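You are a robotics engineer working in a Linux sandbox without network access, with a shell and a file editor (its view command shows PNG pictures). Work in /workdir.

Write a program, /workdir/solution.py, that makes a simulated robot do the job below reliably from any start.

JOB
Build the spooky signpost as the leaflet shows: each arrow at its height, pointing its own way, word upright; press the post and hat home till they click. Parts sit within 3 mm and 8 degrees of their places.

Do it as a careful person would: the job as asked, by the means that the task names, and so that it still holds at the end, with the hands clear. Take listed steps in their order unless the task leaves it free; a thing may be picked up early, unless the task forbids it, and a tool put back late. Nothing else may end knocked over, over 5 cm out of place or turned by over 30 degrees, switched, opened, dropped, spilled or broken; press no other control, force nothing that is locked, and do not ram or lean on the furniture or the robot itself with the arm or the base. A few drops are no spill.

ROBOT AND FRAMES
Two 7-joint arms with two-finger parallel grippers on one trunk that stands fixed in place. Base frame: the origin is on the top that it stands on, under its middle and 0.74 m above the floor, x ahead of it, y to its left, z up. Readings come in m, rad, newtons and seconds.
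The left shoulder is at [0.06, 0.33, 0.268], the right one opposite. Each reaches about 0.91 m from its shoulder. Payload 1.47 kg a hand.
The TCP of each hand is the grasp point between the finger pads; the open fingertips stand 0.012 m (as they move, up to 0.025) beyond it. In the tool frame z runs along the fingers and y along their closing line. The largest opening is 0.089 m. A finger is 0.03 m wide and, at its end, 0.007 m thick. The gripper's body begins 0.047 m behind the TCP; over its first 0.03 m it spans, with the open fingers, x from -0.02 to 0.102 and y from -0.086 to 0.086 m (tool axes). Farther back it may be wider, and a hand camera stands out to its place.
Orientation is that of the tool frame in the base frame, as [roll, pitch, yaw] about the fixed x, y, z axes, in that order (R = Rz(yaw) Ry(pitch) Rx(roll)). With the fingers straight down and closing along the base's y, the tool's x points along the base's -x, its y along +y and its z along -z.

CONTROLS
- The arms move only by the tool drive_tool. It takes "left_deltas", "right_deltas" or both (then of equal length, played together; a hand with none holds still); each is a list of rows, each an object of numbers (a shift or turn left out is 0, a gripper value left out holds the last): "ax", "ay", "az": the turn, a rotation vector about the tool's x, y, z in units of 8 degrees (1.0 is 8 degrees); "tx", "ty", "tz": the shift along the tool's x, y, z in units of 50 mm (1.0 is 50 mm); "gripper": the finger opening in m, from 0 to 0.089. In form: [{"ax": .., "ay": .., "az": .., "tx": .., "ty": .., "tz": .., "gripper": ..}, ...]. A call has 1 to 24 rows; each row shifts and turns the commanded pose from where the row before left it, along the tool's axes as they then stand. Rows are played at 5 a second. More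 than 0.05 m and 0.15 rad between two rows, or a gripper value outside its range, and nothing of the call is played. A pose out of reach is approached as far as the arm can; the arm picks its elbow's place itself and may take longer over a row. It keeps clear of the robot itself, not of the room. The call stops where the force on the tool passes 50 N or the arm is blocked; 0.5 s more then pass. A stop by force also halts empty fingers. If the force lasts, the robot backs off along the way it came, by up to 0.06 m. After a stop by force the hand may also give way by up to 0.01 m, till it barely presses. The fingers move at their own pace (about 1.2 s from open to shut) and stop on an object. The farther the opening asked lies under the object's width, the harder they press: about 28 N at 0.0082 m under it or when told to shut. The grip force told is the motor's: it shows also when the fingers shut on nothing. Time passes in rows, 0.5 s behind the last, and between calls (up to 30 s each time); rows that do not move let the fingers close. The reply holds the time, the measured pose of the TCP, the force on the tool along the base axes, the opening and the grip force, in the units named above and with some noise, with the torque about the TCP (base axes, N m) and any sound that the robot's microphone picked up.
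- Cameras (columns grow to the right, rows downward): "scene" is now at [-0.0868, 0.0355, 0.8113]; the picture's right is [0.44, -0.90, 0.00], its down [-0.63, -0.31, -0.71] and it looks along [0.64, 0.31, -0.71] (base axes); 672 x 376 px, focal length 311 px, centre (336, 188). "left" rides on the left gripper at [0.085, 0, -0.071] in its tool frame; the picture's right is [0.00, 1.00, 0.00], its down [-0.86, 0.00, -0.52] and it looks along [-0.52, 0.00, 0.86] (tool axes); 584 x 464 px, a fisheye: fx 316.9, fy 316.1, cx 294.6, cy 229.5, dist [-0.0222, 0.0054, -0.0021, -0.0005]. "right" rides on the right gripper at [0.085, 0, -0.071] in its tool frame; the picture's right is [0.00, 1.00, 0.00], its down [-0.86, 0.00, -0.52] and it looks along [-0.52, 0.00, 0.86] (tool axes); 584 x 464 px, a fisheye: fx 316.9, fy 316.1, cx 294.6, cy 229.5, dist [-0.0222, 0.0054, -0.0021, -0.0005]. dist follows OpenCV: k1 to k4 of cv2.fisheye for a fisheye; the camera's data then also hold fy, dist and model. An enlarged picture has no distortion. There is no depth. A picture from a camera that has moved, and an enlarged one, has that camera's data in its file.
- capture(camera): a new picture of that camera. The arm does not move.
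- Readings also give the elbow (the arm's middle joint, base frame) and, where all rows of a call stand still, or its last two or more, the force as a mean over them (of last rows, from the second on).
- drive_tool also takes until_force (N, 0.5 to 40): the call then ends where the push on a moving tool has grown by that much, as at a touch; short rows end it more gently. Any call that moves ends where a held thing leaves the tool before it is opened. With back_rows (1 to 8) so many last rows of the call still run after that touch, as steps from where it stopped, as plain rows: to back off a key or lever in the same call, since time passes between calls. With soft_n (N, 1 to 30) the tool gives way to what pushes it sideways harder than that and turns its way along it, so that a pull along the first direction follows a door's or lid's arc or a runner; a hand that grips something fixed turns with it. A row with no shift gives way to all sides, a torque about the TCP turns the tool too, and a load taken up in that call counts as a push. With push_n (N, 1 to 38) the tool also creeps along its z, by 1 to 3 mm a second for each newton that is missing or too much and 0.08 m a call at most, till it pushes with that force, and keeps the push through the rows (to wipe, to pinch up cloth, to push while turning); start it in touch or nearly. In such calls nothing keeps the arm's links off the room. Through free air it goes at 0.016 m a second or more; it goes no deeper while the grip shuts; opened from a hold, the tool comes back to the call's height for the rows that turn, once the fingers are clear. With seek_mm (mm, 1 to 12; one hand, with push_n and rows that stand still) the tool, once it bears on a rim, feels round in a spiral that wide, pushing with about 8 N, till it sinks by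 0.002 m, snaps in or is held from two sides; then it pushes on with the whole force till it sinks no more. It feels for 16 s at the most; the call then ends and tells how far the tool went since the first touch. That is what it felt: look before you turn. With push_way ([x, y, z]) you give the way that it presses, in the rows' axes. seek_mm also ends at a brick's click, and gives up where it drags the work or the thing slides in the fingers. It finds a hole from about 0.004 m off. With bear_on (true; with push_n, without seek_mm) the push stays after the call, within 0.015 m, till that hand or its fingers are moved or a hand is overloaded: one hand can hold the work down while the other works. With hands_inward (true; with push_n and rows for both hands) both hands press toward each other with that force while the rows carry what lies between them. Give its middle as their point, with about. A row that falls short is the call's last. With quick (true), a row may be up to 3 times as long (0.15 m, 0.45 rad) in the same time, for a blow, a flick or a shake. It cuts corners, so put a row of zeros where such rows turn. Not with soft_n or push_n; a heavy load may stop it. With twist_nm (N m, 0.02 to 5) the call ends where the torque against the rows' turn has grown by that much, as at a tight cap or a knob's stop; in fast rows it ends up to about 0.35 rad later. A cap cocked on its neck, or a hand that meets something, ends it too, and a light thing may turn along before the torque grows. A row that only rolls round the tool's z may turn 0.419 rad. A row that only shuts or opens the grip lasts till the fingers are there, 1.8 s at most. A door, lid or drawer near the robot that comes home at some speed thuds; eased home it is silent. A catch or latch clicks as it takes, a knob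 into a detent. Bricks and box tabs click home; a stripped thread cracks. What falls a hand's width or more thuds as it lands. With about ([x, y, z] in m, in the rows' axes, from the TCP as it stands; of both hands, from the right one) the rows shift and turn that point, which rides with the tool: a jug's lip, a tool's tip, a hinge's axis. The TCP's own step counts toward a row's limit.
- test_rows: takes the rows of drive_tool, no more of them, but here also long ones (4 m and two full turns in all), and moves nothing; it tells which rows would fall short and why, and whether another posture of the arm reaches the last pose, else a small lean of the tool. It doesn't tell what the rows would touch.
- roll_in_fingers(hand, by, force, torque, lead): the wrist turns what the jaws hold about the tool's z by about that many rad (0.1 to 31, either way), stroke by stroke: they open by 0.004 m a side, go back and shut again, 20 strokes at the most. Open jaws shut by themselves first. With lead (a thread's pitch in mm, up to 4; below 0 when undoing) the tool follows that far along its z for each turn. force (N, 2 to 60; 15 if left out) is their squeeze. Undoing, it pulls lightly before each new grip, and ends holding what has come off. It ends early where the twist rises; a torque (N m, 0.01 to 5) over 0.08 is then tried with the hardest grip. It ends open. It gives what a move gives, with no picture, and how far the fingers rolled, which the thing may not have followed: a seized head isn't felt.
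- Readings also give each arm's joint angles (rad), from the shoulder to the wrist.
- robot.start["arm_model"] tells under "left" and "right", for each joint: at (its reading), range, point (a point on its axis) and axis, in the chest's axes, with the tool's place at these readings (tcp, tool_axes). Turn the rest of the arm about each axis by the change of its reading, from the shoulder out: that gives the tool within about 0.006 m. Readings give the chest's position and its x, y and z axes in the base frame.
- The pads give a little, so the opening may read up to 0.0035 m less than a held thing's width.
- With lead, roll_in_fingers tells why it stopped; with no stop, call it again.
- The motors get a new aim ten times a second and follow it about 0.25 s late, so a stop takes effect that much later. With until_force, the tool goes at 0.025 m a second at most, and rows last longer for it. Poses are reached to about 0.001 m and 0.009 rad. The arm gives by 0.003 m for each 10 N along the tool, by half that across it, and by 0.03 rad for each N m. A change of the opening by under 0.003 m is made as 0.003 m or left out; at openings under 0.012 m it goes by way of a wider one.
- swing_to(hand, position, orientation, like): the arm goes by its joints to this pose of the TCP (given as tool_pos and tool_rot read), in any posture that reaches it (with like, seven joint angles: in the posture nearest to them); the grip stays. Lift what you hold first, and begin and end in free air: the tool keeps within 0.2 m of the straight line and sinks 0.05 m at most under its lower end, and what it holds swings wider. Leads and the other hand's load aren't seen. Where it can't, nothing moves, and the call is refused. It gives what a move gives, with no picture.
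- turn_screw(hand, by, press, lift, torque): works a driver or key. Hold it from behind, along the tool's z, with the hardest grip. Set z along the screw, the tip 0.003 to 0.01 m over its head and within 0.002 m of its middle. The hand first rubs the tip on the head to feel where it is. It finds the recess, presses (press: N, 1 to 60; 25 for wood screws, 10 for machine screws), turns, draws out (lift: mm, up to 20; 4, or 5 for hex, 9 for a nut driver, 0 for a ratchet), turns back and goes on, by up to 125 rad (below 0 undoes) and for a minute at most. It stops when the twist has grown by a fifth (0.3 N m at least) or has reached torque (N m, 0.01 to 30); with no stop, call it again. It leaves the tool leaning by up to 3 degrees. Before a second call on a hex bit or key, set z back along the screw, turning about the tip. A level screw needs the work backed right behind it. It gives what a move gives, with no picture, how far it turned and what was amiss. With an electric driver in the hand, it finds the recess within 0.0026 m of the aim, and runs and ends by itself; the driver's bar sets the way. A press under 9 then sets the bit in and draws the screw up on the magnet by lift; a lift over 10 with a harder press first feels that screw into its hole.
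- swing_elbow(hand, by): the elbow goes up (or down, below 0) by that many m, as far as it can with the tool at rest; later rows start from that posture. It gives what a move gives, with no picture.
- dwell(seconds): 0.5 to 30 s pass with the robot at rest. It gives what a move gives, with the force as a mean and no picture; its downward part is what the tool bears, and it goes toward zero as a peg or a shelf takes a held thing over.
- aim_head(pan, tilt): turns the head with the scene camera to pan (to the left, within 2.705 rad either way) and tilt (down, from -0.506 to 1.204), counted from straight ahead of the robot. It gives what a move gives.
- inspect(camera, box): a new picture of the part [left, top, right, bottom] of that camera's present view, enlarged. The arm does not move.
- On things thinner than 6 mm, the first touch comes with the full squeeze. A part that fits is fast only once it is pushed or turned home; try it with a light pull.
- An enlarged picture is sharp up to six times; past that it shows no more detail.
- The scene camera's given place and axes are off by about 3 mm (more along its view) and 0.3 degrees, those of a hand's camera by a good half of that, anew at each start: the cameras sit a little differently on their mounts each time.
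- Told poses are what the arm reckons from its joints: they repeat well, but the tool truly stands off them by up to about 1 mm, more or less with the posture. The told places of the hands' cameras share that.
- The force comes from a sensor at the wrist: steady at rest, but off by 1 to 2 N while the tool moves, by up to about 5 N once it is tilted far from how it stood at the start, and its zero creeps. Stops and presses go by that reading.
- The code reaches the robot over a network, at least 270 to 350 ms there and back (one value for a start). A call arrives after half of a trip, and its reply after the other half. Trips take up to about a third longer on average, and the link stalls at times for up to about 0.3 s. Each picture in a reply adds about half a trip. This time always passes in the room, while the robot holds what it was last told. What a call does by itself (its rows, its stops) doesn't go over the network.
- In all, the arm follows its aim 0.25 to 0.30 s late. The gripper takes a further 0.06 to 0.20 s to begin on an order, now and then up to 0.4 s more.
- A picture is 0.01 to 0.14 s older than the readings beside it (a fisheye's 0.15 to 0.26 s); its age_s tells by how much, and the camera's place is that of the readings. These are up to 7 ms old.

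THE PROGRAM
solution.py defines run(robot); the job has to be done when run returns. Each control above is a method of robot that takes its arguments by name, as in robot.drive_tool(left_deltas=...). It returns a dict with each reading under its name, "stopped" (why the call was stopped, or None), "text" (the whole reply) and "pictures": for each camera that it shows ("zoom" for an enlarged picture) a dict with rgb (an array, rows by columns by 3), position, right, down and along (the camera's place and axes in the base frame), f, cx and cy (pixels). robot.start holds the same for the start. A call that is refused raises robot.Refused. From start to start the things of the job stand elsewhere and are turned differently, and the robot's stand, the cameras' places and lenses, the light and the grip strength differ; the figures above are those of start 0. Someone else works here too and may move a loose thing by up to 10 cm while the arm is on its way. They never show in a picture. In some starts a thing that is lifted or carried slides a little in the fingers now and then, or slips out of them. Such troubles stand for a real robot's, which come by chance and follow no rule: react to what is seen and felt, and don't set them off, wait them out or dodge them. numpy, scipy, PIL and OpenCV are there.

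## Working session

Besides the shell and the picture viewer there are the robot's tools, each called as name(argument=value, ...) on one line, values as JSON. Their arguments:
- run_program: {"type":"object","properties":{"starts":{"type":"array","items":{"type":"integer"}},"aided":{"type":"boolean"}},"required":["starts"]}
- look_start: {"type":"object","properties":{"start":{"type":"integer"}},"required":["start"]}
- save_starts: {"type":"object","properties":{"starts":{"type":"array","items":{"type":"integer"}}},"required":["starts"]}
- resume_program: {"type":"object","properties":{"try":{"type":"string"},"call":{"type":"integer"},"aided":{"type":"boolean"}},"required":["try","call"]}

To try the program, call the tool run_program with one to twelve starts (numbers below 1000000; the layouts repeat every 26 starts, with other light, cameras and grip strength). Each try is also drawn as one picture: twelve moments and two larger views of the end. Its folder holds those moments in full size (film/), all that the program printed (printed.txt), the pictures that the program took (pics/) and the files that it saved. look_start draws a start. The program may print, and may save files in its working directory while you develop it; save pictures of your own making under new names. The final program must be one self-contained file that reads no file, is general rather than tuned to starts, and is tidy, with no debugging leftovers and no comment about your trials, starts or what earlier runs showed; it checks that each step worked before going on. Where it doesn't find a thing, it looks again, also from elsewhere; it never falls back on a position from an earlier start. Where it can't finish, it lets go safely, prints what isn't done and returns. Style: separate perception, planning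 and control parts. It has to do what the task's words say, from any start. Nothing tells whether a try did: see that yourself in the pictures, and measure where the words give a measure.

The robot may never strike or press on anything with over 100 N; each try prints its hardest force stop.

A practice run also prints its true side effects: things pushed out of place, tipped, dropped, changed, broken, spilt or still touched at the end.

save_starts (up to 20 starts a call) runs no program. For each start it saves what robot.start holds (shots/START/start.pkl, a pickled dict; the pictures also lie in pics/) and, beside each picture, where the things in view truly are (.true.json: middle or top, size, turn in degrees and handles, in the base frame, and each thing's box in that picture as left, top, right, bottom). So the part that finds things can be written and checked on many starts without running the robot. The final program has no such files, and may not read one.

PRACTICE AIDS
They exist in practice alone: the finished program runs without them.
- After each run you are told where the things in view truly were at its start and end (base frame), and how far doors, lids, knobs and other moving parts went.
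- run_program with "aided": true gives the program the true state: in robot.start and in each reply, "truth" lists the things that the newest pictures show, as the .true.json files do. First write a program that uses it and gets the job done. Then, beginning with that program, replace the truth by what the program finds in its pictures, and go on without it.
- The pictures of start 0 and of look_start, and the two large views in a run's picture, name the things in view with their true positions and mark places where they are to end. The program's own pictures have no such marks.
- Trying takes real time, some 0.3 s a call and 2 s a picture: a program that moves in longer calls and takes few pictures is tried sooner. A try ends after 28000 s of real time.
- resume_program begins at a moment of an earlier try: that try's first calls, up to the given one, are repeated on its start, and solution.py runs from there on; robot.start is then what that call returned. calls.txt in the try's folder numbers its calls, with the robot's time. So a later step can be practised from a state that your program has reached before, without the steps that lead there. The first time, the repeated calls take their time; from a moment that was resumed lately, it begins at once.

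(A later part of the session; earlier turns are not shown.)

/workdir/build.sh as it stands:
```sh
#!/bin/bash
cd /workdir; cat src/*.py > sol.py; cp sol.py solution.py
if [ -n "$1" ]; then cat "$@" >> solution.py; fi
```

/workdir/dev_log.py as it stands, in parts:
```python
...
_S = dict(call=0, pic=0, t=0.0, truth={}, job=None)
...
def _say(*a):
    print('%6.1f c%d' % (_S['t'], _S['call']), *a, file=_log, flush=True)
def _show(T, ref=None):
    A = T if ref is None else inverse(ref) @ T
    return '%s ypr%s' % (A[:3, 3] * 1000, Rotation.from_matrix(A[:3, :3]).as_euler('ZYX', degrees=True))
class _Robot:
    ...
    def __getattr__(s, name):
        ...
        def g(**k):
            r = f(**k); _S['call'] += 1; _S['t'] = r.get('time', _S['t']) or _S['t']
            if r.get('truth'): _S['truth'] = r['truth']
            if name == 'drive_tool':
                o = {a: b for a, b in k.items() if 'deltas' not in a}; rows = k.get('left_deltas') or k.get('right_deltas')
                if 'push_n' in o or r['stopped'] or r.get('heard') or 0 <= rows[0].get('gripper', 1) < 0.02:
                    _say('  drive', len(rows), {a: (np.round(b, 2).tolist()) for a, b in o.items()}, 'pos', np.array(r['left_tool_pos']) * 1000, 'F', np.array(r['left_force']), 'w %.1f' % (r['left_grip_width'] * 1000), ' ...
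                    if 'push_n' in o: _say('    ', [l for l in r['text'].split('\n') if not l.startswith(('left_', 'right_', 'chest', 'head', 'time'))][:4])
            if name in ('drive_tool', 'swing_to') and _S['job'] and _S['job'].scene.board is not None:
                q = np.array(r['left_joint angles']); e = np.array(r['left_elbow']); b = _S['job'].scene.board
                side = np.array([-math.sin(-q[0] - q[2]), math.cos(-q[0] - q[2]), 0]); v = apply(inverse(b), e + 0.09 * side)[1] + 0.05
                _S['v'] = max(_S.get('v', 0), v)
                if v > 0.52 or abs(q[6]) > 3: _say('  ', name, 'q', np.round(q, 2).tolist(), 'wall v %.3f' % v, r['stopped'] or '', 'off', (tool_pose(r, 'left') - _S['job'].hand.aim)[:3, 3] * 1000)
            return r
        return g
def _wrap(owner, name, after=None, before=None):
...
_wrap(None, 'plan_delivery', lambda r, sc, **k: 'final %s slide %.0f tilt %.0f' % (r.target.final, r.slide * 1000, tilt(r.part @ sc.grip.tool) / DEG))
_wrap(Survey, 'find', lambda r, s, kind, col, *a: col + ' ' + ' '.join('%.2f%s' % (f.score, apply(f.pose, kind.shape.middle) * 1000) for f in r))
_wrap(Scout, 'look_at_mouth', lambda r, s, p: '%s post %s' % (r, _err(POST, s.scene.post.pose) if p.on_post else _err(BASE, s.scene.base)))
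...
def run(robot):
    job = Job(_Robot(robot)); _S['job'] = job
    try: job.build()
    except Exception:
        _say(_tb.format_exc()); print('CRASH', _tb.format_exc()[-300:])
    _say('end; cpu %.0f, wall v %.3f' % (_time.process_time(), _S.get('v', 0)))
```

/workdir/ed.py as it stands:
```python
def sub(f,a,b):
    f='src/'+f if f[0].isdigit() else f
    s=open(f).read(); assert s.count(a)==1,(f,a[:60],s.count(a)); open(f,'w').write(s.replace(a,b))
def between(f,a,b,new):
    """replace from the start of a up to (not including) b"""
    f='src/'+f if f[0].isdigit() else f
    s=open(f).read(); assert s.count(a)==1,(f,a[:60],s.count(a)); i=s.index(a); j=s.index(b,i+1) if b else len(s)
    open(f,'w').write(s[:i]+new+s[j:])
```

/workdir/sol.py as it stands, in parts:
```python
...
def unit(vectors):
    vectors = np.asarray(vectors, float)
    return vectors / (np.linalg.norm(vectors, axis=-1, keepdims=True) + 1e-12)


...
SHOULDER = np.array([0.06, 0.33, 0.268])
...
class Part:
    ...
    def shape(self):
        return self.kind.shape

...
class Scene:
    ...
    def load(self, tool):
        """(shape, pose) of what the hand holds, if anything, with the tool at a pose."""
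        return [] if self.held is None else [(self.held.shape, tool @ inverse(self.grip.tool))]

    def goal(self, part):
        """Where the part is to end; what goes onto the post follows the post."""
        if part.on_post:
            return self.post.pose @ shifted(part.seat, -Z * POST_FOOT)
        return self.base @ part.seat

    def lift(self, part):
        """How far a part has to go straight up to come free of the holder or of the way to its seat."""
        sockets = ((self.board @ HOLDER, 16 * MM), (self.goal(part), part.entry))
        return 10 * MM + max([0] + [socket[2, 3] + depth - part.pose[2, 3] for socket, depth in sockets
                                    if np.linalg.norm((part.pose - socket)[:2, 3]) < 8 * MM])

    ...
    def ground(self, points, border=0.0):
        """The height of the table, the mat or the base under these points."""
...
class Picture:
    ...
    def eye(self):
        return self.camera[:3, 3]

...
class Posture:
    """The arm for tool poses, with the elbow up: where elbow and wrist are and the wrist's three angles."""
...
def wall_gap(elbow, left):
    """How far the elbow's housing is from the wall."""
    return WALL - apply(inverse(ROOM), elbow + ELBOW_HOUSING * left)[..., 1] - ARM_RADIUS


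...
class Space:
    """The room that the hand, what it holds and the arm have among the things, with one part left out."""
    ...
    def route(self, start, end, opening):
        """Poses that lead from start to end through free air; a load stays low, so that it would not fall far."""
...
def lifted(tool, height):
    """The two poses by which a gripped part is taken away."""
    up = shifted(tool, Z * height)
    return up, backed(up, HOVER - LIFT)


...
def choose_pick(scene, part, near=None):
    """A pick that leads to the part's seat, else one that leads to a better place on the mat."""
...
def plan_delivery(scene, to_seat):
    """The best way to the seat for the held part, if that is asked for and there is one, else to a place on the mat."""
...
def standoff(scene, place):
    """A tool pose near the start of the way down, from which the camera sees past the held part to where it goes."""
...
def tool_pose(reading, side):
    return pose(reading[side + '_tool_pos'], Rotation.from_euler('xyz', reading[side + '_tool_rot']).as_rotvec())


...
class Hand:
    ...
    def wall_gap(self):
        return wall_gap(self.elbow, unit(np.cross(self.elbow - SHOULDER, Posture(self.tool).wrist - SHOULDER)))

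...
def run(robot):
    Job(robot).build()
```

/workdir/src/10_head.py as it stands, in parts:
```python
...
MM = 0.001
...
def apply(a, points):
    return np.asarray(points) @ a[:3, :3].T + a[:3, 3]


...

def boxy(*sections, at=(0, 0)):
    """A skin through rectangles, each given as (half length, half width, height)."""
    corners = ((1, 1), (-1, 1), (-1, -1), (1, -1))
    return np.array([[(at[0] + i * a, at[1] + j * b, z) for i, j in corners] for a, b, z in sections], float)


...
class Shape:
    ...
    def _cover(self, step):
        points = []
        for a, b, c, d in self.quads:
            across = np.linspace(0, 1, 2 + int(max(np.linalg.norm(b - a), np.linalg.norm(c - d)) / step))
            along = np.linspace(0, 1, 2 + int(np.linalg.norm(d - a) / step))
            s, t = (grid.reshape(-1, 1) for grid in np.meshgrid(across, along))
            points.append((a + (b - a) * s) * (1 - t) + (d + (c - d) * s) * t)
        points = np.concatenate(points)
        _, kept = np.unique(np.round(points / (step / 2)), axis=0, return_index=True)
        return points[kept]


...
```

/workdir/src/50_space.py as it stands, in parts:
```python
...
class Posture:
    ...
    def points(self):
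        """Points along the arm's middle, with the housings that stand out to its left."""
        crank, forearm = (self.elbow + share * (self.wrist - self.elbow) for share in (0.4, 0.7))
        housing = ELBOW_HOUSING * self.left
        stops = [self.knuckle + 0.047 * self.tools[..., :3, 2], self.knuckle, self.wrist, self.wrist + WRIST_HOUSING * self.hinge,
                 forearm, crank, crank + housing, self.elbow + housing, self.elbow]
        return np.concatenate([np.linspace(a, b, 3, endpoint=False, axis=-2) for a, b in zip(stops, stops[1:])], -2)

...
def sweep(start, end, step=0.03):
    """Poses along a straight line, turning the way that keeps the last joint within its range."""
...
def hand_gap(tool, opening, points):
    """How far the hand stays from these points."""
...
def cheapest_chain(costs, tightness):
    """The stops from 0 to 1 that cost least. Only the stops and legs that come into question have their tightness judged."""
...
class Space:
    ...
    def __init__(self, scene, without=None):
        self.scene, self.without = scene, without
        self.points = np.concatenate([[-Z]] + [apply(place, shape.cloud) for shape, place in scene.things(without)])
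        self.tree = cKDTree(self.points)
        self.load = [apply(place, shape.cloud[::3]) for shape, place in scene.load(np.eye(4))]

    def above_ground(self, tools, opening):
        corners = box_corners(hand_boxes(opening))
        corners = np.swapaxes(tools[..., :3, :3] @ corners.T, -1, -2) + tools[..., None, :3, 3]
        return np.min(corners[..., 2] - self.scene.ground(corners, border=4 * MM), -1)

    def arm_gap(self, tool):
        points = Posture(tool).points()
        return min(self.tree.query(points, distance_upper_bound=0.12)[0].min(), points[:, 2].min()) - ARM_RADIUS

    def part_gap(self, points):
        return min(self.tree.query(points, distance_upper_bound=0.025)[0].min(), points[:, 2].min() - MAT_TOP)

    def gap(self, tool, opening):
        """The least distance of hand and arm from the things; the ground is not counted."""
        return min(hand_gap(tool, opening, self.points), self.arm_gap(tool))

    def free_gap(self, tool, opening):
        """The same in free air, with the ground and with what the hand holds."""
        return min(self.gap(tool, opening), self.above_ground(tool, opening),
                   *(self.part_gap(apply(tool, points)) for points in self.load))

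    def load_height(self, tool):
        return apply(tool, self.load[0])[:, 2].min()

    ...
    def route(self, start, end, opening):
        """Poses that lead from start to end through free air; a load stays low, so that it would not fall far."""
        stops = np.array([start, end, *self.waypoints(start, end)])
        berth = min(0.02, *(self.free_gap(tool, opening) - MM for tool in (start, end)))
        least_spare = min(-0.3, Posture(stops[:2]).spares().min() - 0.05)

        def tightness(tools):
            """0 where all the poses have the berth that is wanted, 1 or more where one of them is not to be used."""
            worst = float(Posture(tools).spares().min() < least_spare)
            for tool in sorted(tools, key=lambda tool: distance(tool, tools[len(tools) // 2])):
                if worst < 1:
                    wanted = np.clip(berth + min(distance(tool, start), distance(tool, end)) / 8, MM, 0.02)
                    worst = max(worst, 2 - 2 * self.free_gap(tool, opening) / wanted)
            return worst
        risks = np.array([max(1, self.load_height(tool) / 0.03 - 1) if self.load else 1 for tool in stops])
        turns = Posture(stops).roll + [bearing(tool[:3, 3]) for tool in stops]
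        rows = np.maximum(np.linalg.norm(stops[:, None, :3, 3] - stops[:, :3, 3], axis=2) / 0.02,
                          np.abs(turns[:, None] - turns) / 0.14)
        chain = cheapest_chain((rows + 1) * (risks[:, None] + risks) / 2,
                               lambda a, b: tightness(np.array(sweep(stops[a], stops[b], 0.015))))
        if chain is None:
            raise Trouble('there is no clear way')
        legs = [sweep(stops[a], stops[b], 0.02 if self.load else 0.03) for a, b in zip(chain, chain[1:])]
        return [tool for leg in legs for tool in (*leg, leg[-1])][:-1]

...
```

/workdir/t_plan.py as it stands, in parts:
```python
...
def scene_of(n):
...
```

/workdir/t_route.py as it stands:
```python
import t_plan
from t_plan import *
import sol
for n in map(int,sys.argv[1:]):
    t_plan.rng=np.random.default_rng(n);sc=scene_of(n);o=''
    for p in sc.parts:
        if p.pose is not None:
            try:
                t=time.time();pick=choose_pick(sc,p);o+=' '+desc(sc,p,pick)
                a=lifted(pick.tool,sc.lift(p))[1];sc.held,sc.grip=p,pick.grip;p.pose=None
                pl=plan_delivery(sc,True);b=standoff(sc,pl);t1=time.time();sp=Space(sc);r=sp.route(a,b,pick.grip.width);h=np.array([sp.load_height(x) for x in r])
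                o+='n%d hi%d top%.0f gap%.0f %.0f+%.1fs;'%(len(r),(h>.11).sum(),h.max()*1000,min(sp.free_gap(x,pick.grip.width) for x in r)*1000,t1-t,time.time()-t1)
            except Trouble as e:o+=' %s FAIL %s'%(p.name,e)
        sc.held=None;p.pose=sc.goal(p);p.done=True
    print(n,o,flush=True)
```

```bash
cd /workdir && cat > t_prof.py <<'E'
import t_plan
from t_plan import *
import cProfile,pstats
n=1;t_plan.rng=np.random.default_rng(n);sc=scene_of(n)
for p in sc.parts[:6]: p.pose=sc.goal(p);p.done=True
p=sc.parts[6];pick=choose_pick(sc,p);a=lifted(pick.tool,sc.lift(p))[1];sc.held,sc.grip=p,pick.grip;p.pose=None
pl=plan_delivery(sc,True);b=standoff(sc,pl);sp=Space(sc);print(len(sp.points),len(sp.load[0]))
cProfile.run('r=sp.route(a,b,pick.grip.width)','/tmp/p');pstats.Stats('/tmp/p').sort_stats('cumtime').print_stats(18)
E
OMP_NUM_THREADS=1 python t_prof.py | cut -c1-130 | head -32
```

```text
23751 683
Mon Dec 28 08:38:19 2026    /tmp/p

         9854791 function calls (9853990 primitive calls) in 11.547 seconds

   Ordered by: cumulative time
   List reduced from 218 to 18 due to restriction <18>

   ncalls  tottime  percall  cumtime  percall filename:lineno(function)
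        1    0.000    0.000   11.547   11.547 {built-in method builtins.exec}
        1    0.000    0.000   11.547   11.547 <string>:1(<module>)
        1    0.001    0.001   11.547   11.547 /workdir/sol.py:1174(route)
        1    0.096    0.096   11.512   11.512 /workdir/sol.py:1102(cheapest_chain)
      783    0.004    0.000   10.783    0.014 /workdir/sol.py:1193(<lambda>)
      783    0.014    0.000    8.278    0.011 /workdir/sol.py:1180(tightness)
     1475    0.006    0.000    7.458    0.005 /workdir/sol.py:1152(free_gap)
     1475    0.003    0.000    5.575    0.004 /workdir/sol.py:1148(gap)
     1475    1.560    0.001    3.867    0.003 /workdir/sol.py:1087(hand_gap)
     3847    0.459    0.000    3.274    0.001 /workdir/sol.py:989(__init__)
      786    0.055    0.000    2.505    0.003 /workdir/sol.py:1054(sweep)
   181921    1.997    0.000    1.997    0.000 {method 'reduce' of 'numpy.ufunc' objects}
     1475    0.098    0.000    1.704    0.001 /workdir/sol.py:1141(arm_gap)
     2950    0.002    0.000    1.703    0.001 /workdir/sol.py:1155(<genexpr>)
     1475    1.657    0.001    1.687    0.001 /workdir/sol.py:1145(part_gap)
    39936    0.115    0.000    1.620    0.000 /workdir/sol.py:104(dot)
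```

```bash
cd /workdir && python - <<'E'
from ed import *
sub('10_head.py','''        points = np.concatenate(points)
        _, kept = np.unique(np.round(points / (step / 2)), axis=0, return_index=True)
        return points[kept]
''','''        return thinned(np.concatenate(points), step / 2)
''')
sub('10_head.py','''def boxy(''','''def thinned(points, step):
    """One of the points from each cell of a grid."""
    return points[np.unique(np.round(points / step) @ (1e8, 1e4, 1), return_index=True)[1]]


def boxy(''')
sub('50_space.py','''        self.tree = cKDTree(self.points)
        self.load = [apply(place, shape.cloud[::3]) for shape, place in scene.load(np.eye(4))]
''','''        self.fewer_points = thinned(self.points, 4 * MM)
        self.tree = cKDTree(self.fewer_points)
        self.load = [thinned(apply(place, shape.cloud), 4 * MM) for shape, place in scene.load(np.eye(4))]
''')
between('50_space.py',"    def gap(self, tool, opening):","    def load_height",'''    def free_gap(self, tool, opening):
        """The least distance of the hand, its load and the arm from the things and the ground."""
        return min(hand_gap(tool, opening, self.fewer_points), self.arm_gap(tool), self.above_ground(tool, opening),
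                   *(self.part_gap(apply(tool, points)) for points in self.load))

''')
between('50_space.py',"        rows = np.maximum(np.linalg.norm(stops","        if chain is None",'''        ways = stops[:, None, :3, 3] - stops[:, :3, 3]
        rows = np.maximum(np.linalg.norm(ways, axis=2) / 0.02, np.abs(turns[:, None] - turns) / 0.14)
        if self.load:
            rows[(np.abs(ways[..., 2]) > 0.05) & (np.linalg.norm(ways[..., :2], axis=2) > 0.06)] = np.inf
        chain = cheapest_chain((rows + 1) * (risks[:, None] + risks) / 2,
                               lambda a, b: tightness(np.array(sweep(stops[a], stops[b], 0.015))))
''')
E
./build.sh; export OMP_NUM_THREADS=1 OPENBLAS_NUM_THREADS=1; python t_route.py $(seq 8 16) > /tmp/a & python t_route.py $(seq 17 25) >/tmp/b; wait; cat /tmp/a /tmp/b | sed 's/ gap22//g; s/ top214//g; s/ g[0-9.]* / /g'
```

```text
8  pos[w12 x0 t0 s0]n14 hi0 top60 1+0.1s; pum[w27 x10 t0 s0]n13 hi0 top61 gap15 1+0.2s; gre[w5 x58 t-10 s25]n31 hi11 4+0.3s; fir[w27 x5 t-10 s35]n32 hi11 gap16 2+0.5s; pur[w24 x0 t0 s30]n23 hi10 0+0.3s; sec[w27 x-6 t0 s5]n15 hi12 1+0.2s; ora[w24 x0 t-10 s0]n34 hi14 0+1.2s; thi[w27 x0 t0 s0]n36 hi14 0+0.8s; yel[w24 x0 t0 s0]n28 hi13 0+0.5s; hat[w26 x0 t-8 s0]n31 hi12 1+0.3s;
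9  pos[w12 x0 t0 s0]n10 hi0 top60 0+0.1s; pum[w27 x10 t0 s0]n14 hi0 top61 gap15 1+0.3s; gre[w5 x58 t-10 s25]n15 hi10 0+0.3s; fir[w27 x0 t0 s40]n34 hi12 1+1.1s; pur[w24 x0 t0 s30]n29 hi10 0+0.5s; sec[w27 x5 t-10 s5]n25 hi12 0+0.5s; ora[w5 x45 t-19 s0]n35 hi11 gap21 3+2.7s; thi[w27 x-0 t-10 s5]n35 hi14 gap20 0+0.7s; yel[w5 x34 t0 s0]n18 hi9 gap11 1+1.0s; hat[w26 x-7 t-10 s0]n44 hi13 12+0.8s;
10  pos[w12 x0 t0 s0]n10 hi0 top60 0+0.1s; pum[w27 x10 t0 s0]n13 hi0 top61 gap15 1+0.2s; gre[w24 x-0 t-10 s55]n28 hi12 gap21 0+0.3s; fir[w27 x0 t0 s40]n33 hi11 1+0.2s; pur[w24 x0 t0 s30]n29 hi10 0+0.5s; sec[w27 x0 t0 s10]n17 hi11 0+0.2s; ora[w24 x0 t0 s0]n24 hi13 0+0.7s; thi[w27 x-10 t3 s0]n36 hi11 0+0.4s; yel[w24 x0 t0 s0]n16 hi14 gap20 0+0.4s; hat[w26 x0 t-8 s0]n35 hi12 gap21 0+0.3s;
11  pos[w12 x0 t0 s0]n10 hi0 top60 0+0.1s; pum[w27 x-6 t-10 s0]n11 hi0 top60 gap21 1+0.3s; gre[w24 x-0 t10 s55]n14 hi12 0+0.3s; fir[w27 x-8 t20 s35]n23 hi11 gap17 3+2.7s; pur[w5 x46 t0 s0]n21 hi11 0+0.5s; sec[w27 x0 t0 s10]n32 hi12 0+0.2s; ora[w24 x-0 t10 s0]n41 hi13 0+1.2s; thi[w27 x7 t-19 s5]n33 hi18 gap21 1+0.6s; yel[w24 x1 t-20 s0]n25 hi16 1+0.6s; hat[w26 x0 t0 s0]n39 hi12 gap23 0+0.3s;
12  pos[w12 x0 t0 s0]n10 hi0 top71 0+0.1s; pum[w27 x10 t0 s0]n17 hi0 top61 gap15 1+0.3s; gre[w24 x-0 t-10 s55]n20 hi14 0+0.3s; fir[w27 x0 t0 s40]n24 hi11 0+0.3s; pur[w5 x46 t0 s0]n29 hi11 gap21 0+0.4s; sec[w27 x-0 t-10 s10]n40 hi11 0+0.8s; ora[w24 x0 t-10 s0]n26 hi16 0+0.7s; thi[w27 x10 t-18 s5]n34 hi13 gap21 0+0.4s; yel[w24 x0 t0 s0]n20 hi13 gap20 0+0.4s; hat[w26 x0 t0 s0]n47 hi12 gap20 0+0.6s;
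13  pos[w12 x0 t0 s0]n10 hi0 top60 0+0.0s; pum[w27 x10 t0 s0]n34 hi0 top61 gap15 1+0.2s; gre[w5 x58 t-10 s25]n13 hi11 0+0.2s; fir[w27 x0 t0 s40]n17 hi11 0+0.2s; pur[w5 x46 t0 s0]n20 hi11 0+0.4s; sec[w27 x5 t-10 s5]n25 hi12 gap20 0+0.4s; ora[w24 x0 t0 s0]n39 hi13 0+0.9s; thi[w27 x0 t0 s0]n23 hi13 0+0.3s; yel[w24 x1 t-20 s0]n31 hi11 gap20 1+0.5s; hat[w26 x0 t0 s0]n46 hi12 1+0.9s;
14  pos[w12 x0 t0 s0]n10 hi0 top60 0+0.1s; pum[w27 x10 t0 s0]n17 hi0 top61 gap15 1+0.1s; gre[w24 x-0 t-10 s55]n17 hi12 0+0.1s; fir[w27 x11 t-10 s35]n32 hi11 1+0.9s; pur[w24 x0 t0 s30]n28 hi10 0+0.2s; sec[w27 x0 t0 s10]n29 hi12 0+0.3s; ora[w24 x0 t0 s0]n32 hi14 gap20 0+1.0s; thi[w27 x0 t0 s0]n45 hi13 0+0.4s; yel[w24 x0 t0 s0]n39 hi13 gap21 0+1.1s; hat[w26 x0 t0 s0]n22 hi15 1+1.1s;
15  pos[w12 x0 t0 s0]n10 hi0 top60 0+0.1s; pum[w27 x10 t0 s0]n35 hi0 top61 gap15 1+0.4s; gre[w5 x58 t-10 s25]n13 hi11 1+0.3s; fir[w27 x0 t0 s40]n19 hi10 0+0.2s; pur[w5 x46 t0 s0]n27 hi11 0+0.4s; sec[w27 x0 t0 s10]n39 hi12 0+0.3s; ora[w24 x-0 t10 s0]n39 hi12 0+1.2s; thi[w27 x6 t-18 s5]n34 hi13 gap21 0+0.4s; yel[w24 x0 t0 s0]n23 hi13 gap21 0+0.6s; hat[w26 x0 t0 s0]n38 hi12 0+0.3s;
16  pos[w12 x0 t0 s0]n10 hi0 top60 0+0.0s; pum[w27 x10 t0 s0]n36 hi0 top61 gap15 1+0.3s; gre[w24 x-0 t-10 s55]n26 hi13 0+0.4s; fir[w27 x0 t0 s40]n27 hi10 1+0.2s; pur[w24 x0 t0 s30]n18 hi11 gap21 0+0.3s; sec[w27 x-4 t20 s0]n30 hi11 0+0.9s; ora[w24 x0 t-10 s0]n21 hi14 gap21 0+1.1s; thi[w27 x1 t-8 s0]n43 hi13 0+0.4s; yel[w24 x0 t-10 s0]n38 hi11 gap19 0+0.6s; hat[w26 x0 t-8 s0]n39 hi12 gap21 0+0.3s;
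17  pos[w12 x0 t0 s0]n10 hi0 top71 1+0.1s; pum[w27 x10 t0 s0]n13 hi0 top61 gap15 1+0.3s; gre[w24 x-0 t-10 s55]n34 hi12 3+0.4s; fir[w27 x0 t0 s40]n18 hi12 1+1.8s; pur[w5 x59 t20 s0]n43 hi7 gap21 0+0.5s; sec[w27 x0 t0 s10]n42 hi11 0+0.9s; ora[w24 x0 t0 s0]n26 hi13 0+0.5s; thi[w27 x0 t0 s0]n42 hi13 0+0.6s; yel[w24 x0 t0 s0]n19 hi13 0+0.4s; hat[w26 x0 t-8 s0]n35 hi13 gap21 1+0.5s;
18  pos[w12 x0 t0 s0]n10 hi0 top71 0+0.1s; pum[w27 x10 t0 s0]n5 hi0 top60 gap15 1+0.1s; gre[w24 x-0 t-10 s55]n18 hi12 0+0.2s; fir[w27 x0 t0 s40]n18 hi12 0+0.4s; pur[w5 x46 t0 s0]n34 hi11 0+0.4s; sec[w27 x1 t10 s5]n24 hi11 gap20 0+0.4s; ora[w24 x0 t-10 s0]n24 hi16 0+0.6s; thi[w27 x0 t0 s0]n45 hi11 gap21 0+0.4s; yel[w24 x0 t10 s0]n23 hi11 0+0.8s; hat[w26 x6 t0 s0]n19 hi12 1+0.9s;
19  pos[w12 x0 t0 s0]n10 hi0 top60 0+0.1s; pum[w27 x9 t-20 s0]n24 hi0 top60 gap18 5+1.0s; gre[w5 x34 t10 s5]n38 hi10 0+0.6s; fir[w27 x9 t-10 s35]n18 hi12 gap21 1+0.6s; pur[w5 x46 t0 s0]n21 hi12 1+0.8s; sec[w27 x0 t0 s10]n21 hi13 1+0.6s; ora[w24 x0 t0 s0]n21 hi13 0+0.6s; thi[w27 x4 t-13 s5]n32 hi17 0+0.5s; yel[w24 x0 t0 s0]n21 hi13 0+0.9s; hat[w26 x0 t0 s0]n30 hi14 gap20 0+1.2s;
20  pos[w12 x0 t0 s0]n10 hi0 top60 0+0.1s; pum[w27 x9 t-20 s0]n24 hi0 top58 gap18 0+0.1s; gre[w24 x-2 t-30 s0]n50 hi11 0+5.1s; fir[w27 x0 t0 s35]n23 hi12 1+0.3s; pur[w5 x46 t0 s0]n48 hi11 2+0.4s; sec[w27 x-10 t-11 s5]n47 hi11 gap21 0+0.4s; ora[w24 x0 t-17 s0]n37 hi14 0+1.0s; thi[w27 x-0 t-10 s5]n40 hi14 gap21 0+1.1s; yel[w5 x46 t0 s0]n19 hi12 gap21 1+1.7s; hat[w26 x0 t0 s0]n15 hi10 1+0.2s;
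21  pos[w12 x0 t0 s0]n10 hi0 top60 0+0.1s; pum[w27 x10 t0 s0]n42 hi0 top61 gap15 1+1.0s; gre[w5 x34 t10 s5]n18 hi12 1+0.6s; fir[w27 x0 t0 s40]n13 hi11 0+0.1s; pur[w24 x0 t0 s30]n17 hi10 0+0.2s; sec[w27 x0 t0 s5]n41 hi11 gap21 4+1.2s; ora[w24 x0 t-10 s0]n22 hi14 0+0.9s; thi[w27 x0 t0 s0]n27 hi13 0+0.3s; yel[w24 x0 t0 s0]n20 hi13 gap21 0+0.4s; hat[w26 x0 t0 s0]n24 hi13 gap20 0+0.5s;
22  pos[w12 x0 t0 s0]n14 hi0 top60 0+0.1s; pum[w27 x-6 t-10 s0]n19 hi0 top60 gap21 0+0.9s; gre[w24 x-0 t-10 s55]n22 hi12 0+0.3s; fir[w27 x-6 t0 s35]n47 hi10 6+1.3s; pur[w24 x1 t14 LEAN10 s20]n43 hi10 1+0.2s; sec[w27 x-1 t-10 s5]n48 hi12 gap17 5+1.2s; ora[w24 x0 t8 s0]n23 hi13 0+0.7s; thi[w27 x-5 t10 s0]n18 hi13 0+0.6s; yel[w24 x0 t10 s0]n19 hi13 0+1.7s; hat[w26 x7 t-11 s0]n27 hi12 1+0.5s;
23  pos[w12 x0 t0 s0]n10 hi0 top60 0+0.0s; pum[w27 x10 t0 s0]n8 hi0 top61 gap15 0+0.1s; gre[w5 x58 t-10 s25]n18 hi11 gap21 0+0.4s; fir[w27 x-13 t10 s5]n37 hi10 1+0.6s; pur[w5 x46 t0 s0]n26 hi11 0+0.4s; sec[w27 x7 t-8 s10]n46 hi10 0+0.3s; ora[w24 x0 t-10 s5]n29 hi12 0+0.5s; thi[w27 x10 t-18 s5]n35 hi13 gap21 0+0.3s; yel[w24 x0 t0 s0]n25 hi13 0+0.5s; hat[w26 x-7 t17 s0]n44 hi9 gap20 0+0.9s;
24  pos[w12 x0 t0 s0]n10 hi0 top71 0+0.0s; pum[w27 x-6 t-10 s0]n20 hi0 top60 gap21 0+0.7s; gre[w5 x34 t10 s5]n37 hi9 0+0.9s; fir[w27 x0 t0 s40]n12 hi10 0+0.2s; pur[w24 x0 t0 s30]n43 hi10 gap20 0+0.4s; sec[w27 x0 t0 s10]n18 hi11 0+0.6s; ora[w24 x0 t0 s0]n39 hi13 0+1.4s; thi[w27 x0 t0 s0]n39 hi11 gap20 0+0.3s; yel[w24 x2 t-30 s0]n40 hi14 gap19 2+0.9s; hat[w26 x0 t0 s0]n18 hi13 0+0.7s;
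25  pos[w12 x0 t0 s0]n10 hi0 top60 0+0.1s; pum[w27 x6 t10 s0]n13 hi0 top60 gap17 1+0.2s; gre[w5 x58 t-8 s15]n28 hi10 0+0.4s; fir[w27 x0 t0 s40]n28 hi10 1+0.2s; pur[w24 x0 t0 s30]n29 hi10 0+0.5s; sec[w27 x0 t0 s10]n32 hi12 0+0.7s; ora[w24 x0 t0 s0]n35 hi11 0+0.7s; thi[w27 x-5 t10 s0]n49 hi12 0+0.5s; yel[w24 x10 t-10 s0]n28 hi10 2+1.0s; hat[w26 x12 t0 s0]n22 hi14 0+0.7s;
```

```bash
cd /workdir && python - <<'E'
from ed import *
between('dev_log.py',"            if name in ('drive_tool', 'swing_to') and","            return r\n        return g",'''            if name in ('drive_tool', 'swing_to') and _S['job']:
                q = np.array(r['left_joint angles']); e = np.array(r['left_elbow']); P = Posture(tool_pose(r, 'left'))
                v = wall_gap(e, unit(np.cross(e - SHOULDER, P.wrist - SHOULDER))); _S['v'] = min(_S.get('v', 1), v); _S['sw'] = _S.get('sw', 0) + (name == 'swing_to')
                if v < 0.02 or abs(q[6]) > 3 or q[5] < 0.25 or abs(q[2]) > 1: _say('  ', name, 'q', np.round(q, 2).tolist(), 'wall %.3f' % v, 'aside %.0f' % ((e - P.elbow) @ P.left * 1000), r['stopped'] or '', 'off', (tool_pose(r, 'left') - _S['job'].hand.aim)[:3, 3] * 1000)
''')
sub('dev_log.py',"""'end; cpu %.0f, wall v %.3f' % (_time.process_time(), _S.get('v', 0)))""","""'end; cpu %.0f, wall gap %.3f, swings %d' % (_time.process_time(), _S.get('v', 0), _S.get('sw', 0)))""")
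sub('dev_log.py',"_wrap(Survey, 'find',","_wrap(Survey, 'note_board', lambda r, s: _show(s.scene.board, s.scene.base if s.scene.base is not None else np.eye(4)))\n_wrap(Survey, 'find',")
E
./build.sh dev_log.py; cp -r src bak/src_ctx6a
```

```text
(no output)
```

run_program(starts=[86,87,88,89,90,91], aided=true)

```text
start 86: the program ran to its end; ended at 915 s after 544 calls; force stops 0; side effects: none; picture: runs/024_start86/film.png
truly, at the start (base frame, m): signpost base middle [0.522, 0.411, 0.021], turned 49.0 degrees; ghost pumpkin middle [0.573, 0.24, 0.019], turned -43.0 degrees; arrow sign middle [0.371, 0.268, 0.016], turned 110.0 degrees; spacer ring middle [0.626, 0.405, 0.011], turned -132.0 degrees; arrow sign middle [0.709, 0.432, 0.016], turned 63.0 degrees; spacer ring middle [0.652, 0.341, 0.011], turned 112.0 degrees; arrow sign middle [0.434, 0.199, 0.016], turned -66.0 degrees; spacer ring middle [0.47, 0.486, 0.011], turned 73.0 degrees; arrow sign middle [0.623, 0.521, 0.016], turned 49.0 degrees; square post middle [0.387, 0.37, 0.095], turned 49.0 degrees; witch hat middle [0.57, 0.142, 0.03], turned 116.0 degrees; spooky signpost leaflet middle [0.357, 0.555, 0.139], turned 49.0 degrees; spooky signpost kit board middle [0.477, 0.451, 0.011], turned 49.0 degrees
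truly, at the end (base frame, m): signpost base middle [0.522, 0.411, 0.021], turned 49.0 degrees; ghost pumpkin middle [0.565, 0.424, 0.041], turned -42.0 degrees; arrow sign middle [0.5, 0.385, 0.082], turned -131.0 degrees; spacer ring middle [0.522, 0.411, 0.127], turned 126.0 degrees; arrow sign middle [0.548, 0.389, 0.112], turned -41.0 degrees; spacer ring middle [0.523, 0.412, 0.157], turned -35.0 degrees; arrow sign middle [0.544, 0.436, 0.142], turned 49.0 degrees; spacer ring middle [0.522, 0.411, 0.097], turned 161.0 degrees; arrow sign middle [0.496, 0.433, 0.171], turned 139.0 degrees; square post middle [0.522, 0.411, 0.103], turned 139.0 degrees; witch hat middle [0.522, 0.411, 0.209], turned -28.0 degrees; spooky signpost kit board middle [0.477, 0.451, 0.011], turned 49.0 degrees; spooky signpost leaflet middle [0.357, 0.555, 0.139], turned 49.0 degrees
The signpost is built.

start 87: the program ran to its end; ended at 951 s after 583 calls; force stops 0; side effects: none; picture: runs/024_start87/film.png
truly, at the start (base frame, m): signpost base middle [0.564, 0.409, 0.021], turned 45.0 degrees; ghost pumpkin middle [0.628, 0.249, 0.019], turned 38.0 degrees; arrow sign middle [0.461, 0.291, 0.016], turned 45.0 degrees; spacer ring middle [0.552, 0.123, 0.011], turned -35.0 degrees; arrow sign middle [0.723, 0.461, 0.016], turned 45.0 degrees; spacer ring middle [0.532, 0.493, 0.011], turned -18.0 degrees; arrow sign middle [0.45, 0.173, 0.012], turned -54.0 degrees; spacer ring middle [0.373, 0.322, 0.011], turned -5.0 degrees; arrow sign middle [0.65, 0.507, 0.016], turned -109.0 degrees; square post middle [0.426, 0.377, 0.095], turned 45.0 degrees; witch hat middle [0.635, 0.337, 0.032], turned -21.0 degrees; spooky signpost leaflet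 middle [0.41, 0.563, 0.139], turned 45.0 degrees; spooky signpost kit board middle [0.522, 0.451, 0.011], turned 45.0 degrees
truly, at the end (base frame, m): signpost base middle [0.565, 0.41, 0.021], turned 45.0 degrees; ghost pumpkin middle [0.609, 0.42, 0.041], turned 45.0 degrees; arrow sign middle [0.541, 0.386, 0.082], turned -135.0 degrees; spacer ring middle [0.565, 0.409, 0.157], turned -114.0 degrees; arrow sign middle [0.589, 0.386, 0.112], turned -45.0 degrees; spacer ring middle [0.566, 0.411, 0.097], turned -91.0 degrees; arrow sign middle [0.589, 0.434, 0.142], turned 45.0 degrees; spacer ring middle [0.565, 0.409, 0.127], turned -142.0 degrees; arrow sign middle [0.541, 0.434, 0.171], turned 135.0 degrees; square post middle [0.565, 0.41, 0.103], turned 45.0 degrees; witch hat middle [0.565, 0.41, 0.209], turned -113.0 degrees; spooky signpost kit board middle [0.522, 0.451, 0.011], turned 45.0 degrees; spooky signpost leaflet middle [0.41, 0.564, 0.139], turned 45.0 degrees
The signpost is built.

start 88: the program ran to its end; ended at 2271 s after 1392 calls; force stops 0; side effects: none; picture: runs/024_start88/film.png
truly, at the start (base frame, m): signpost base middle [0.564, 0.409, 0.021], turned 45.0 degrees; ghost pumpkin middle [0.641, 0.583, 0.019], turned -127.0 degrees; arrow sign middle [0.421, 0.244, 0.016], turned -44.0 degrees; spacer ring middle [0.741, 0.292, 0.009], turned -169.0 degrees; arrow sign middle [0.723, 0.461, 0.016], turned 45.0 degrees; spacer ring middle [0.607, 0.323, 0.011], turned 77.0 degrees; arrow sign middle [0.525, 0.156, 0.016], turned -138.0 degrees; spacer ring middle [0.587, 0.242, 0.011], turned 165.0 degrees; arrow sign middle [0.71, 0.53, 0.016], turned 67.0 degrees; square post middle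 [0.426, 0.377, 0.095], turned 45.0 degrees; witch hat middle [0.589, 0.131, 0.03], turned 78.0 degrees; spooky signpost leaflet middle [0.41, 0.563, 0.139], turned 45.0 degrees; spooky signpost kit board middle [0.522, 0.451, 0.011], turned 45.0 degrees
truly, at the end (base frame, m): signpost base middle [0.566, 0.41, 0.021], turned 46.0 degrees; ghost pumpkin middle [0.609, 0.421, 0.041], turned 91.0 degrees; arrow sign middle [0.542, 0.387, 0.082], turned -135.0 degrees; spacer ring middle [0.565, 0.41, 0.157], turned -36.0 degrees; arrow sign middle [0.589, 0.387, 0.112], turned -45.0 degrees; spacer ring middle [0.566, 0.411, 0.097], turned -171.0 degrees; arrow sign middle [0.589, 0.435, 0.142], turned 45.0 degrees; spacer ring middle [0.566, 0.41, 0.127], turned -120.0 degrees; arrow sign middle [0.541, 0.434, 0.171], turned 135.0 degrees; square post middle [0.566, 0.41, 0.103], turned 45.0 degrees; witch hat middle [0.566, 0.41, 0.209], turned 156.0 degrees; spooky signpost leaflet middle [0.41, 0.563, 0.139], turned 45.0 degrees; spooky signpost kit board middle [0.522, 0.451, 0.011], turned 45.0 degrees; folded orange t-shirt middle [0.832, 0.684, 0.031], turned 46.0 degrees; folded orange t-shirt middle [0.822, 0.688, 0.01], turned 44.0 degrees; orange t-shirt middle [0.624, 0.879, 0.028], its own corners (two of the hem, then the upper outer ends) [[0.656, 0.822, 0.002], [0.698, 0.904, 0.002], [0.695, 0.944, 0.001], [0.597, 0.79, 0.001]], the middle of its top edge [0.569, 0.965, 0.002], 20% lying open
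The pumpkin: it slipped out of the fingers.
solution.py:2083: UserWarning: Gimbal lock detected. Setting third angle to zero since it is not possible to uniquely determine all angles.
  if after: _say(name, after(r, *a, **k), '(%.1fs)' % (_time.process_time() - t))
The green arrow: it slipped out of the fingers.
The signpost is built.

start 89: the program ran to its end; ended at 1009 s after 626 calls; force stops 0; side effects: none; picture: runs/024_start89/film.png
truly, at the start (base frame, m): signpost base middle [0.516, 0.385, 0.021], turned 47.0 degrees; ghost pumpkin middle [0.502, 0.502, 0.019], turned 154.0 degrees; arrow sign middle [0.419, 0.263, 0.016], turned -130.0 degrees; spacer ring middle [0.405, 0.401, 0.011], turned -64.0 degrees; arrow sign middle [0.743, 0.43, 0.016], turned -85.0 degrees; spacer ring middle [0.302, 0.266, 0.01], turned 141.0 degrees; arrow sign middle [0.466, 0.217, 0.016], turned 47.0 degrees; spacer ring middle [0.609, 0.55, 0.011], turned 91.0 degrees; arrow sign middle [0.622, 0.49, 0.016], turned 47.0 degrees; square post middle [0.379, 0.35, 0.095], turned 47.0 degrees; witch hat middle [0.506, 0.116, 0.032], turned 140.0 degrees; spooky signpost leaflet middle [0.357, 0.536, 0.139], turned 47.0 degrees; spooky signpost kit board middle [0.472, 0.427, 0.011], turned 47.0 degrees
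truly, at the end (base frame, m): signpost base middle [0.516, 0.386, 0.021], turned 47.0 degrees; ghost pumpkin middle [0.559, 0.397, 0.041], turned -178.0 degrees; arrow sign middle [0.493, 0.362, 0.082], turned -133.0 degrees; spacer ring middle [0.516, 0.387, 0.097], turned -102.0 degrees; arrow sign middle [0.54, 0.363, 0.112], turned -43.0 degrees; spacer ring middle [0.515, 0.387, 0.157], turned 48.0 degrees; arrow sign middle [0.539, 0.411, 0.142], turned 47.0 degrees; spacer ring middle [0.516, 0.386, 0.127], turned -159.0 degrees; arrow sign middle [0.491, 0.409, 0.171], turned 137.0 degrees; square post middle [0.516, 0.386, 0.103], turned 137.0 degrees; witch hat middle [0.516, 0.386, 0.209], turned -144.0 degrees; spooky signpost leaflet middle [0.357, 0.536, 0.139], turned 47.0 degrees; spooky signpost kit board middle [0.472, 0.427, 0.011], turned 47.0 degrees; folded orange t-shirt middle [0.797, 0.649, 0.031], turned 46.0 degrees; folded orange t-shirt middle [0.787, 0.653, 0.01], turned 44.0 degrees; orange t-shirt middle [0.589, 0.844, 0.028], its own corners (two of the hem, then the upper outer ends) [[0.621, 0.787, 0.002], [0.662, 0.869, 0.002], [0.66, 0.909, 0.001], [0.562, 0.755, 0.001]], the middle of its top edge [0.534, 0.929, 0.002], 20% lying open
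The third ring: it slipped out of the fingers.
The signpost is built.

start 90: the program ran to its end; ended at 959 s after 618 calls; force stops 0; side effects: none; picture: runs/024_start90/film.png
truly, at the start (base frame, m): signpost base middle [0.518, 0.39, 0.021], turned 43.0 degrees; ghost pumpkin middle [0.517, 0.5, 0.019], turned 85.0 degrees; arrow sign middle [0.359, 0.29, 0.016], turned 160.0 degrees; spacer ring middle [0.626, 0.225, 0.011], turned 26.0 degrees; arrow sign middle [0.729, 0.362, 0.016], turned 15.0 degrees; spacer ring middle [0.605, 0.512, 0.011], turned 121.0 degrees; arrow sign middle [0.488, 0.128, 0.016], turned -39.0 degrees; spacer ring middle [0.592, 0.18, 0.009], turned -169.0 degrees; arrow sign middle [0.684, 0.463, 0.016], turned -171.0 degrees; square post middle [0.379, 0.362, 0.095], turned 43.0 degrees; witch hat middle [0.655, 0.294, 0.032], turned -29.0 degrees; spooky signpost leaflet middle [0.367, 0.549, 0.139], turned 43.0 degrees; spooky signpost kit board middle [0.476, 0.433, 0.011], turned 43.0 degrees
truly, at the end (base frame, m): signpost base middle [0.519, 0.392, 0.021], turned 43.0 degrees; ghost pumpkin middle [0.563, 0.4, 0.041], turned -2.0 degrees; arrow sign middle [0.494, 0.369, 0.082], turned -137.0 degrees; spacer ring middle [0.519, 0.391, 0.127], turned 22.0 degrees; arrow sign middle [0.542, 0.367, 0.112], turned -47.0 degrees; spacer ring middle [0.519, 0.392, 0.097], turned -179.0 degrees; arrow sign middle [0.543, 0.415, 0.142], turned 43.0 degrees; spacer ring middle [0.519, 0.391, 0.157], turned 14.0 degrees; arrow sign middle [0.495, 0.416, 0.171], turned 133.0 degrees; square post middle [0.519, 0.392, 0.103], turned 43.0 degrees; witch hat middle [0.519, 0.392, 0.209],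 turned 59.0 degrees; spooky signpost leaflet middle [0.368, 0.549, 0.139], turned 43.0 degrees; spooky signpost kit board middle [0.477, 0.434, 0.011], turned 43.0 degrees; orange t-shirt middle [0.589, 0.844, 0.028], its own corners (two of the hem, then the upper outer ends) [[0.621, 0.787, 0.002], [0.662, 0.869, 0.002], [0.66, 0.909, 0.001], [0.562, 0.755, 0.001]], the middle of its top edge [0.534, 0.929, 0.002], 20% lying open; folded orange t-shirt middle [0.797, 0.649, 0.031], turned 46.0 degrees; folded orange t-shirt middle [0.787, 0.653, 0.01], turned 44.0 degrees
The signpost is built.

start 91: the program ran to its end; ended at 1007 s after 603 calls; force stops 0; side effects: none; picture: runs/024_start91/film.png
truly, at the start (base frame, m): signpost base middle [0.542, 0.404, 0.021], turned 46.0 degrees; ghost pumpkin middle [0.623, 0.368, 0.019], turned 22.0 degrees; arrow sign middle [0.441, 0.284, 0.016], turned 46.0 degrees; spacer ring middle [0.685, 0.337, 0.011], turned -100.0 degrees; arrow sign middle [0.722, 0.489, 0.016], turned 94.0 degrees; spacer ring middle [0.341, 0.311, 0.011], turned 145.0 degrees; arrow sign middle [0.492, 0.236, 0.016], turned 46.0 degrees; spacer ring middle [0.526, 0.128, 0.011], turned 162.0 degrees; arrow sign middle [0.648, 0.508, 0.016], turned 46.0 degrees; square post middle [0.404, 0.369, 0.095], turned 46.0 degrees; witch hat middle [0.585, 0.293, 0.032], turned -105.0 degrees; spooky signpost leaflet middle [0.384, 0.555, 0.139], turned 46.0 degrees; spooky signpost kit board middle [0.498, 0.446, 0.011], turned 46.0 degrees
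truly, at the end (base frame, m): signpost base middle [0.541, 0.406, 0.021], turned 46.0 degrees; ghost pumpkin middle [0.585, 0.417, 0.041], turned 136.0 degrees; arrow sign middle [0.518, 0.382, 0.082], turned -134.0 degrees; spacer ring middle [0.541, 0.407, 0.097], turned -130.0 degrees; arrow sign middle [0.565, 0.382, 0.112], turned -44.0 degrees; spacer ring middle [0.541, 0.406, 0.127], turned -77.0 degrees; arrow sign middle [0.565, 0.43, 0.142], turned 46.0 degrees; spacer ring middle [0.541, 0.406, 0.157], turned 70.0 degrees; arrow sign middle [0.517, 0.429, 0.171], turned 136.0 degrees; square post middle [0.541, 0.406, 0.103], turned 46.0 degrees; witch hat middle [0.541, 0.406, 0.209], turned -77.0 degrees; spooky signpost kit board middle [0.498, 0.446, 0.011], turned 46.0 degrees; spooky signpost leaflet middle [0.384, 0.556, 0.139], turned 46.0 degrees
The signpost is built.
```

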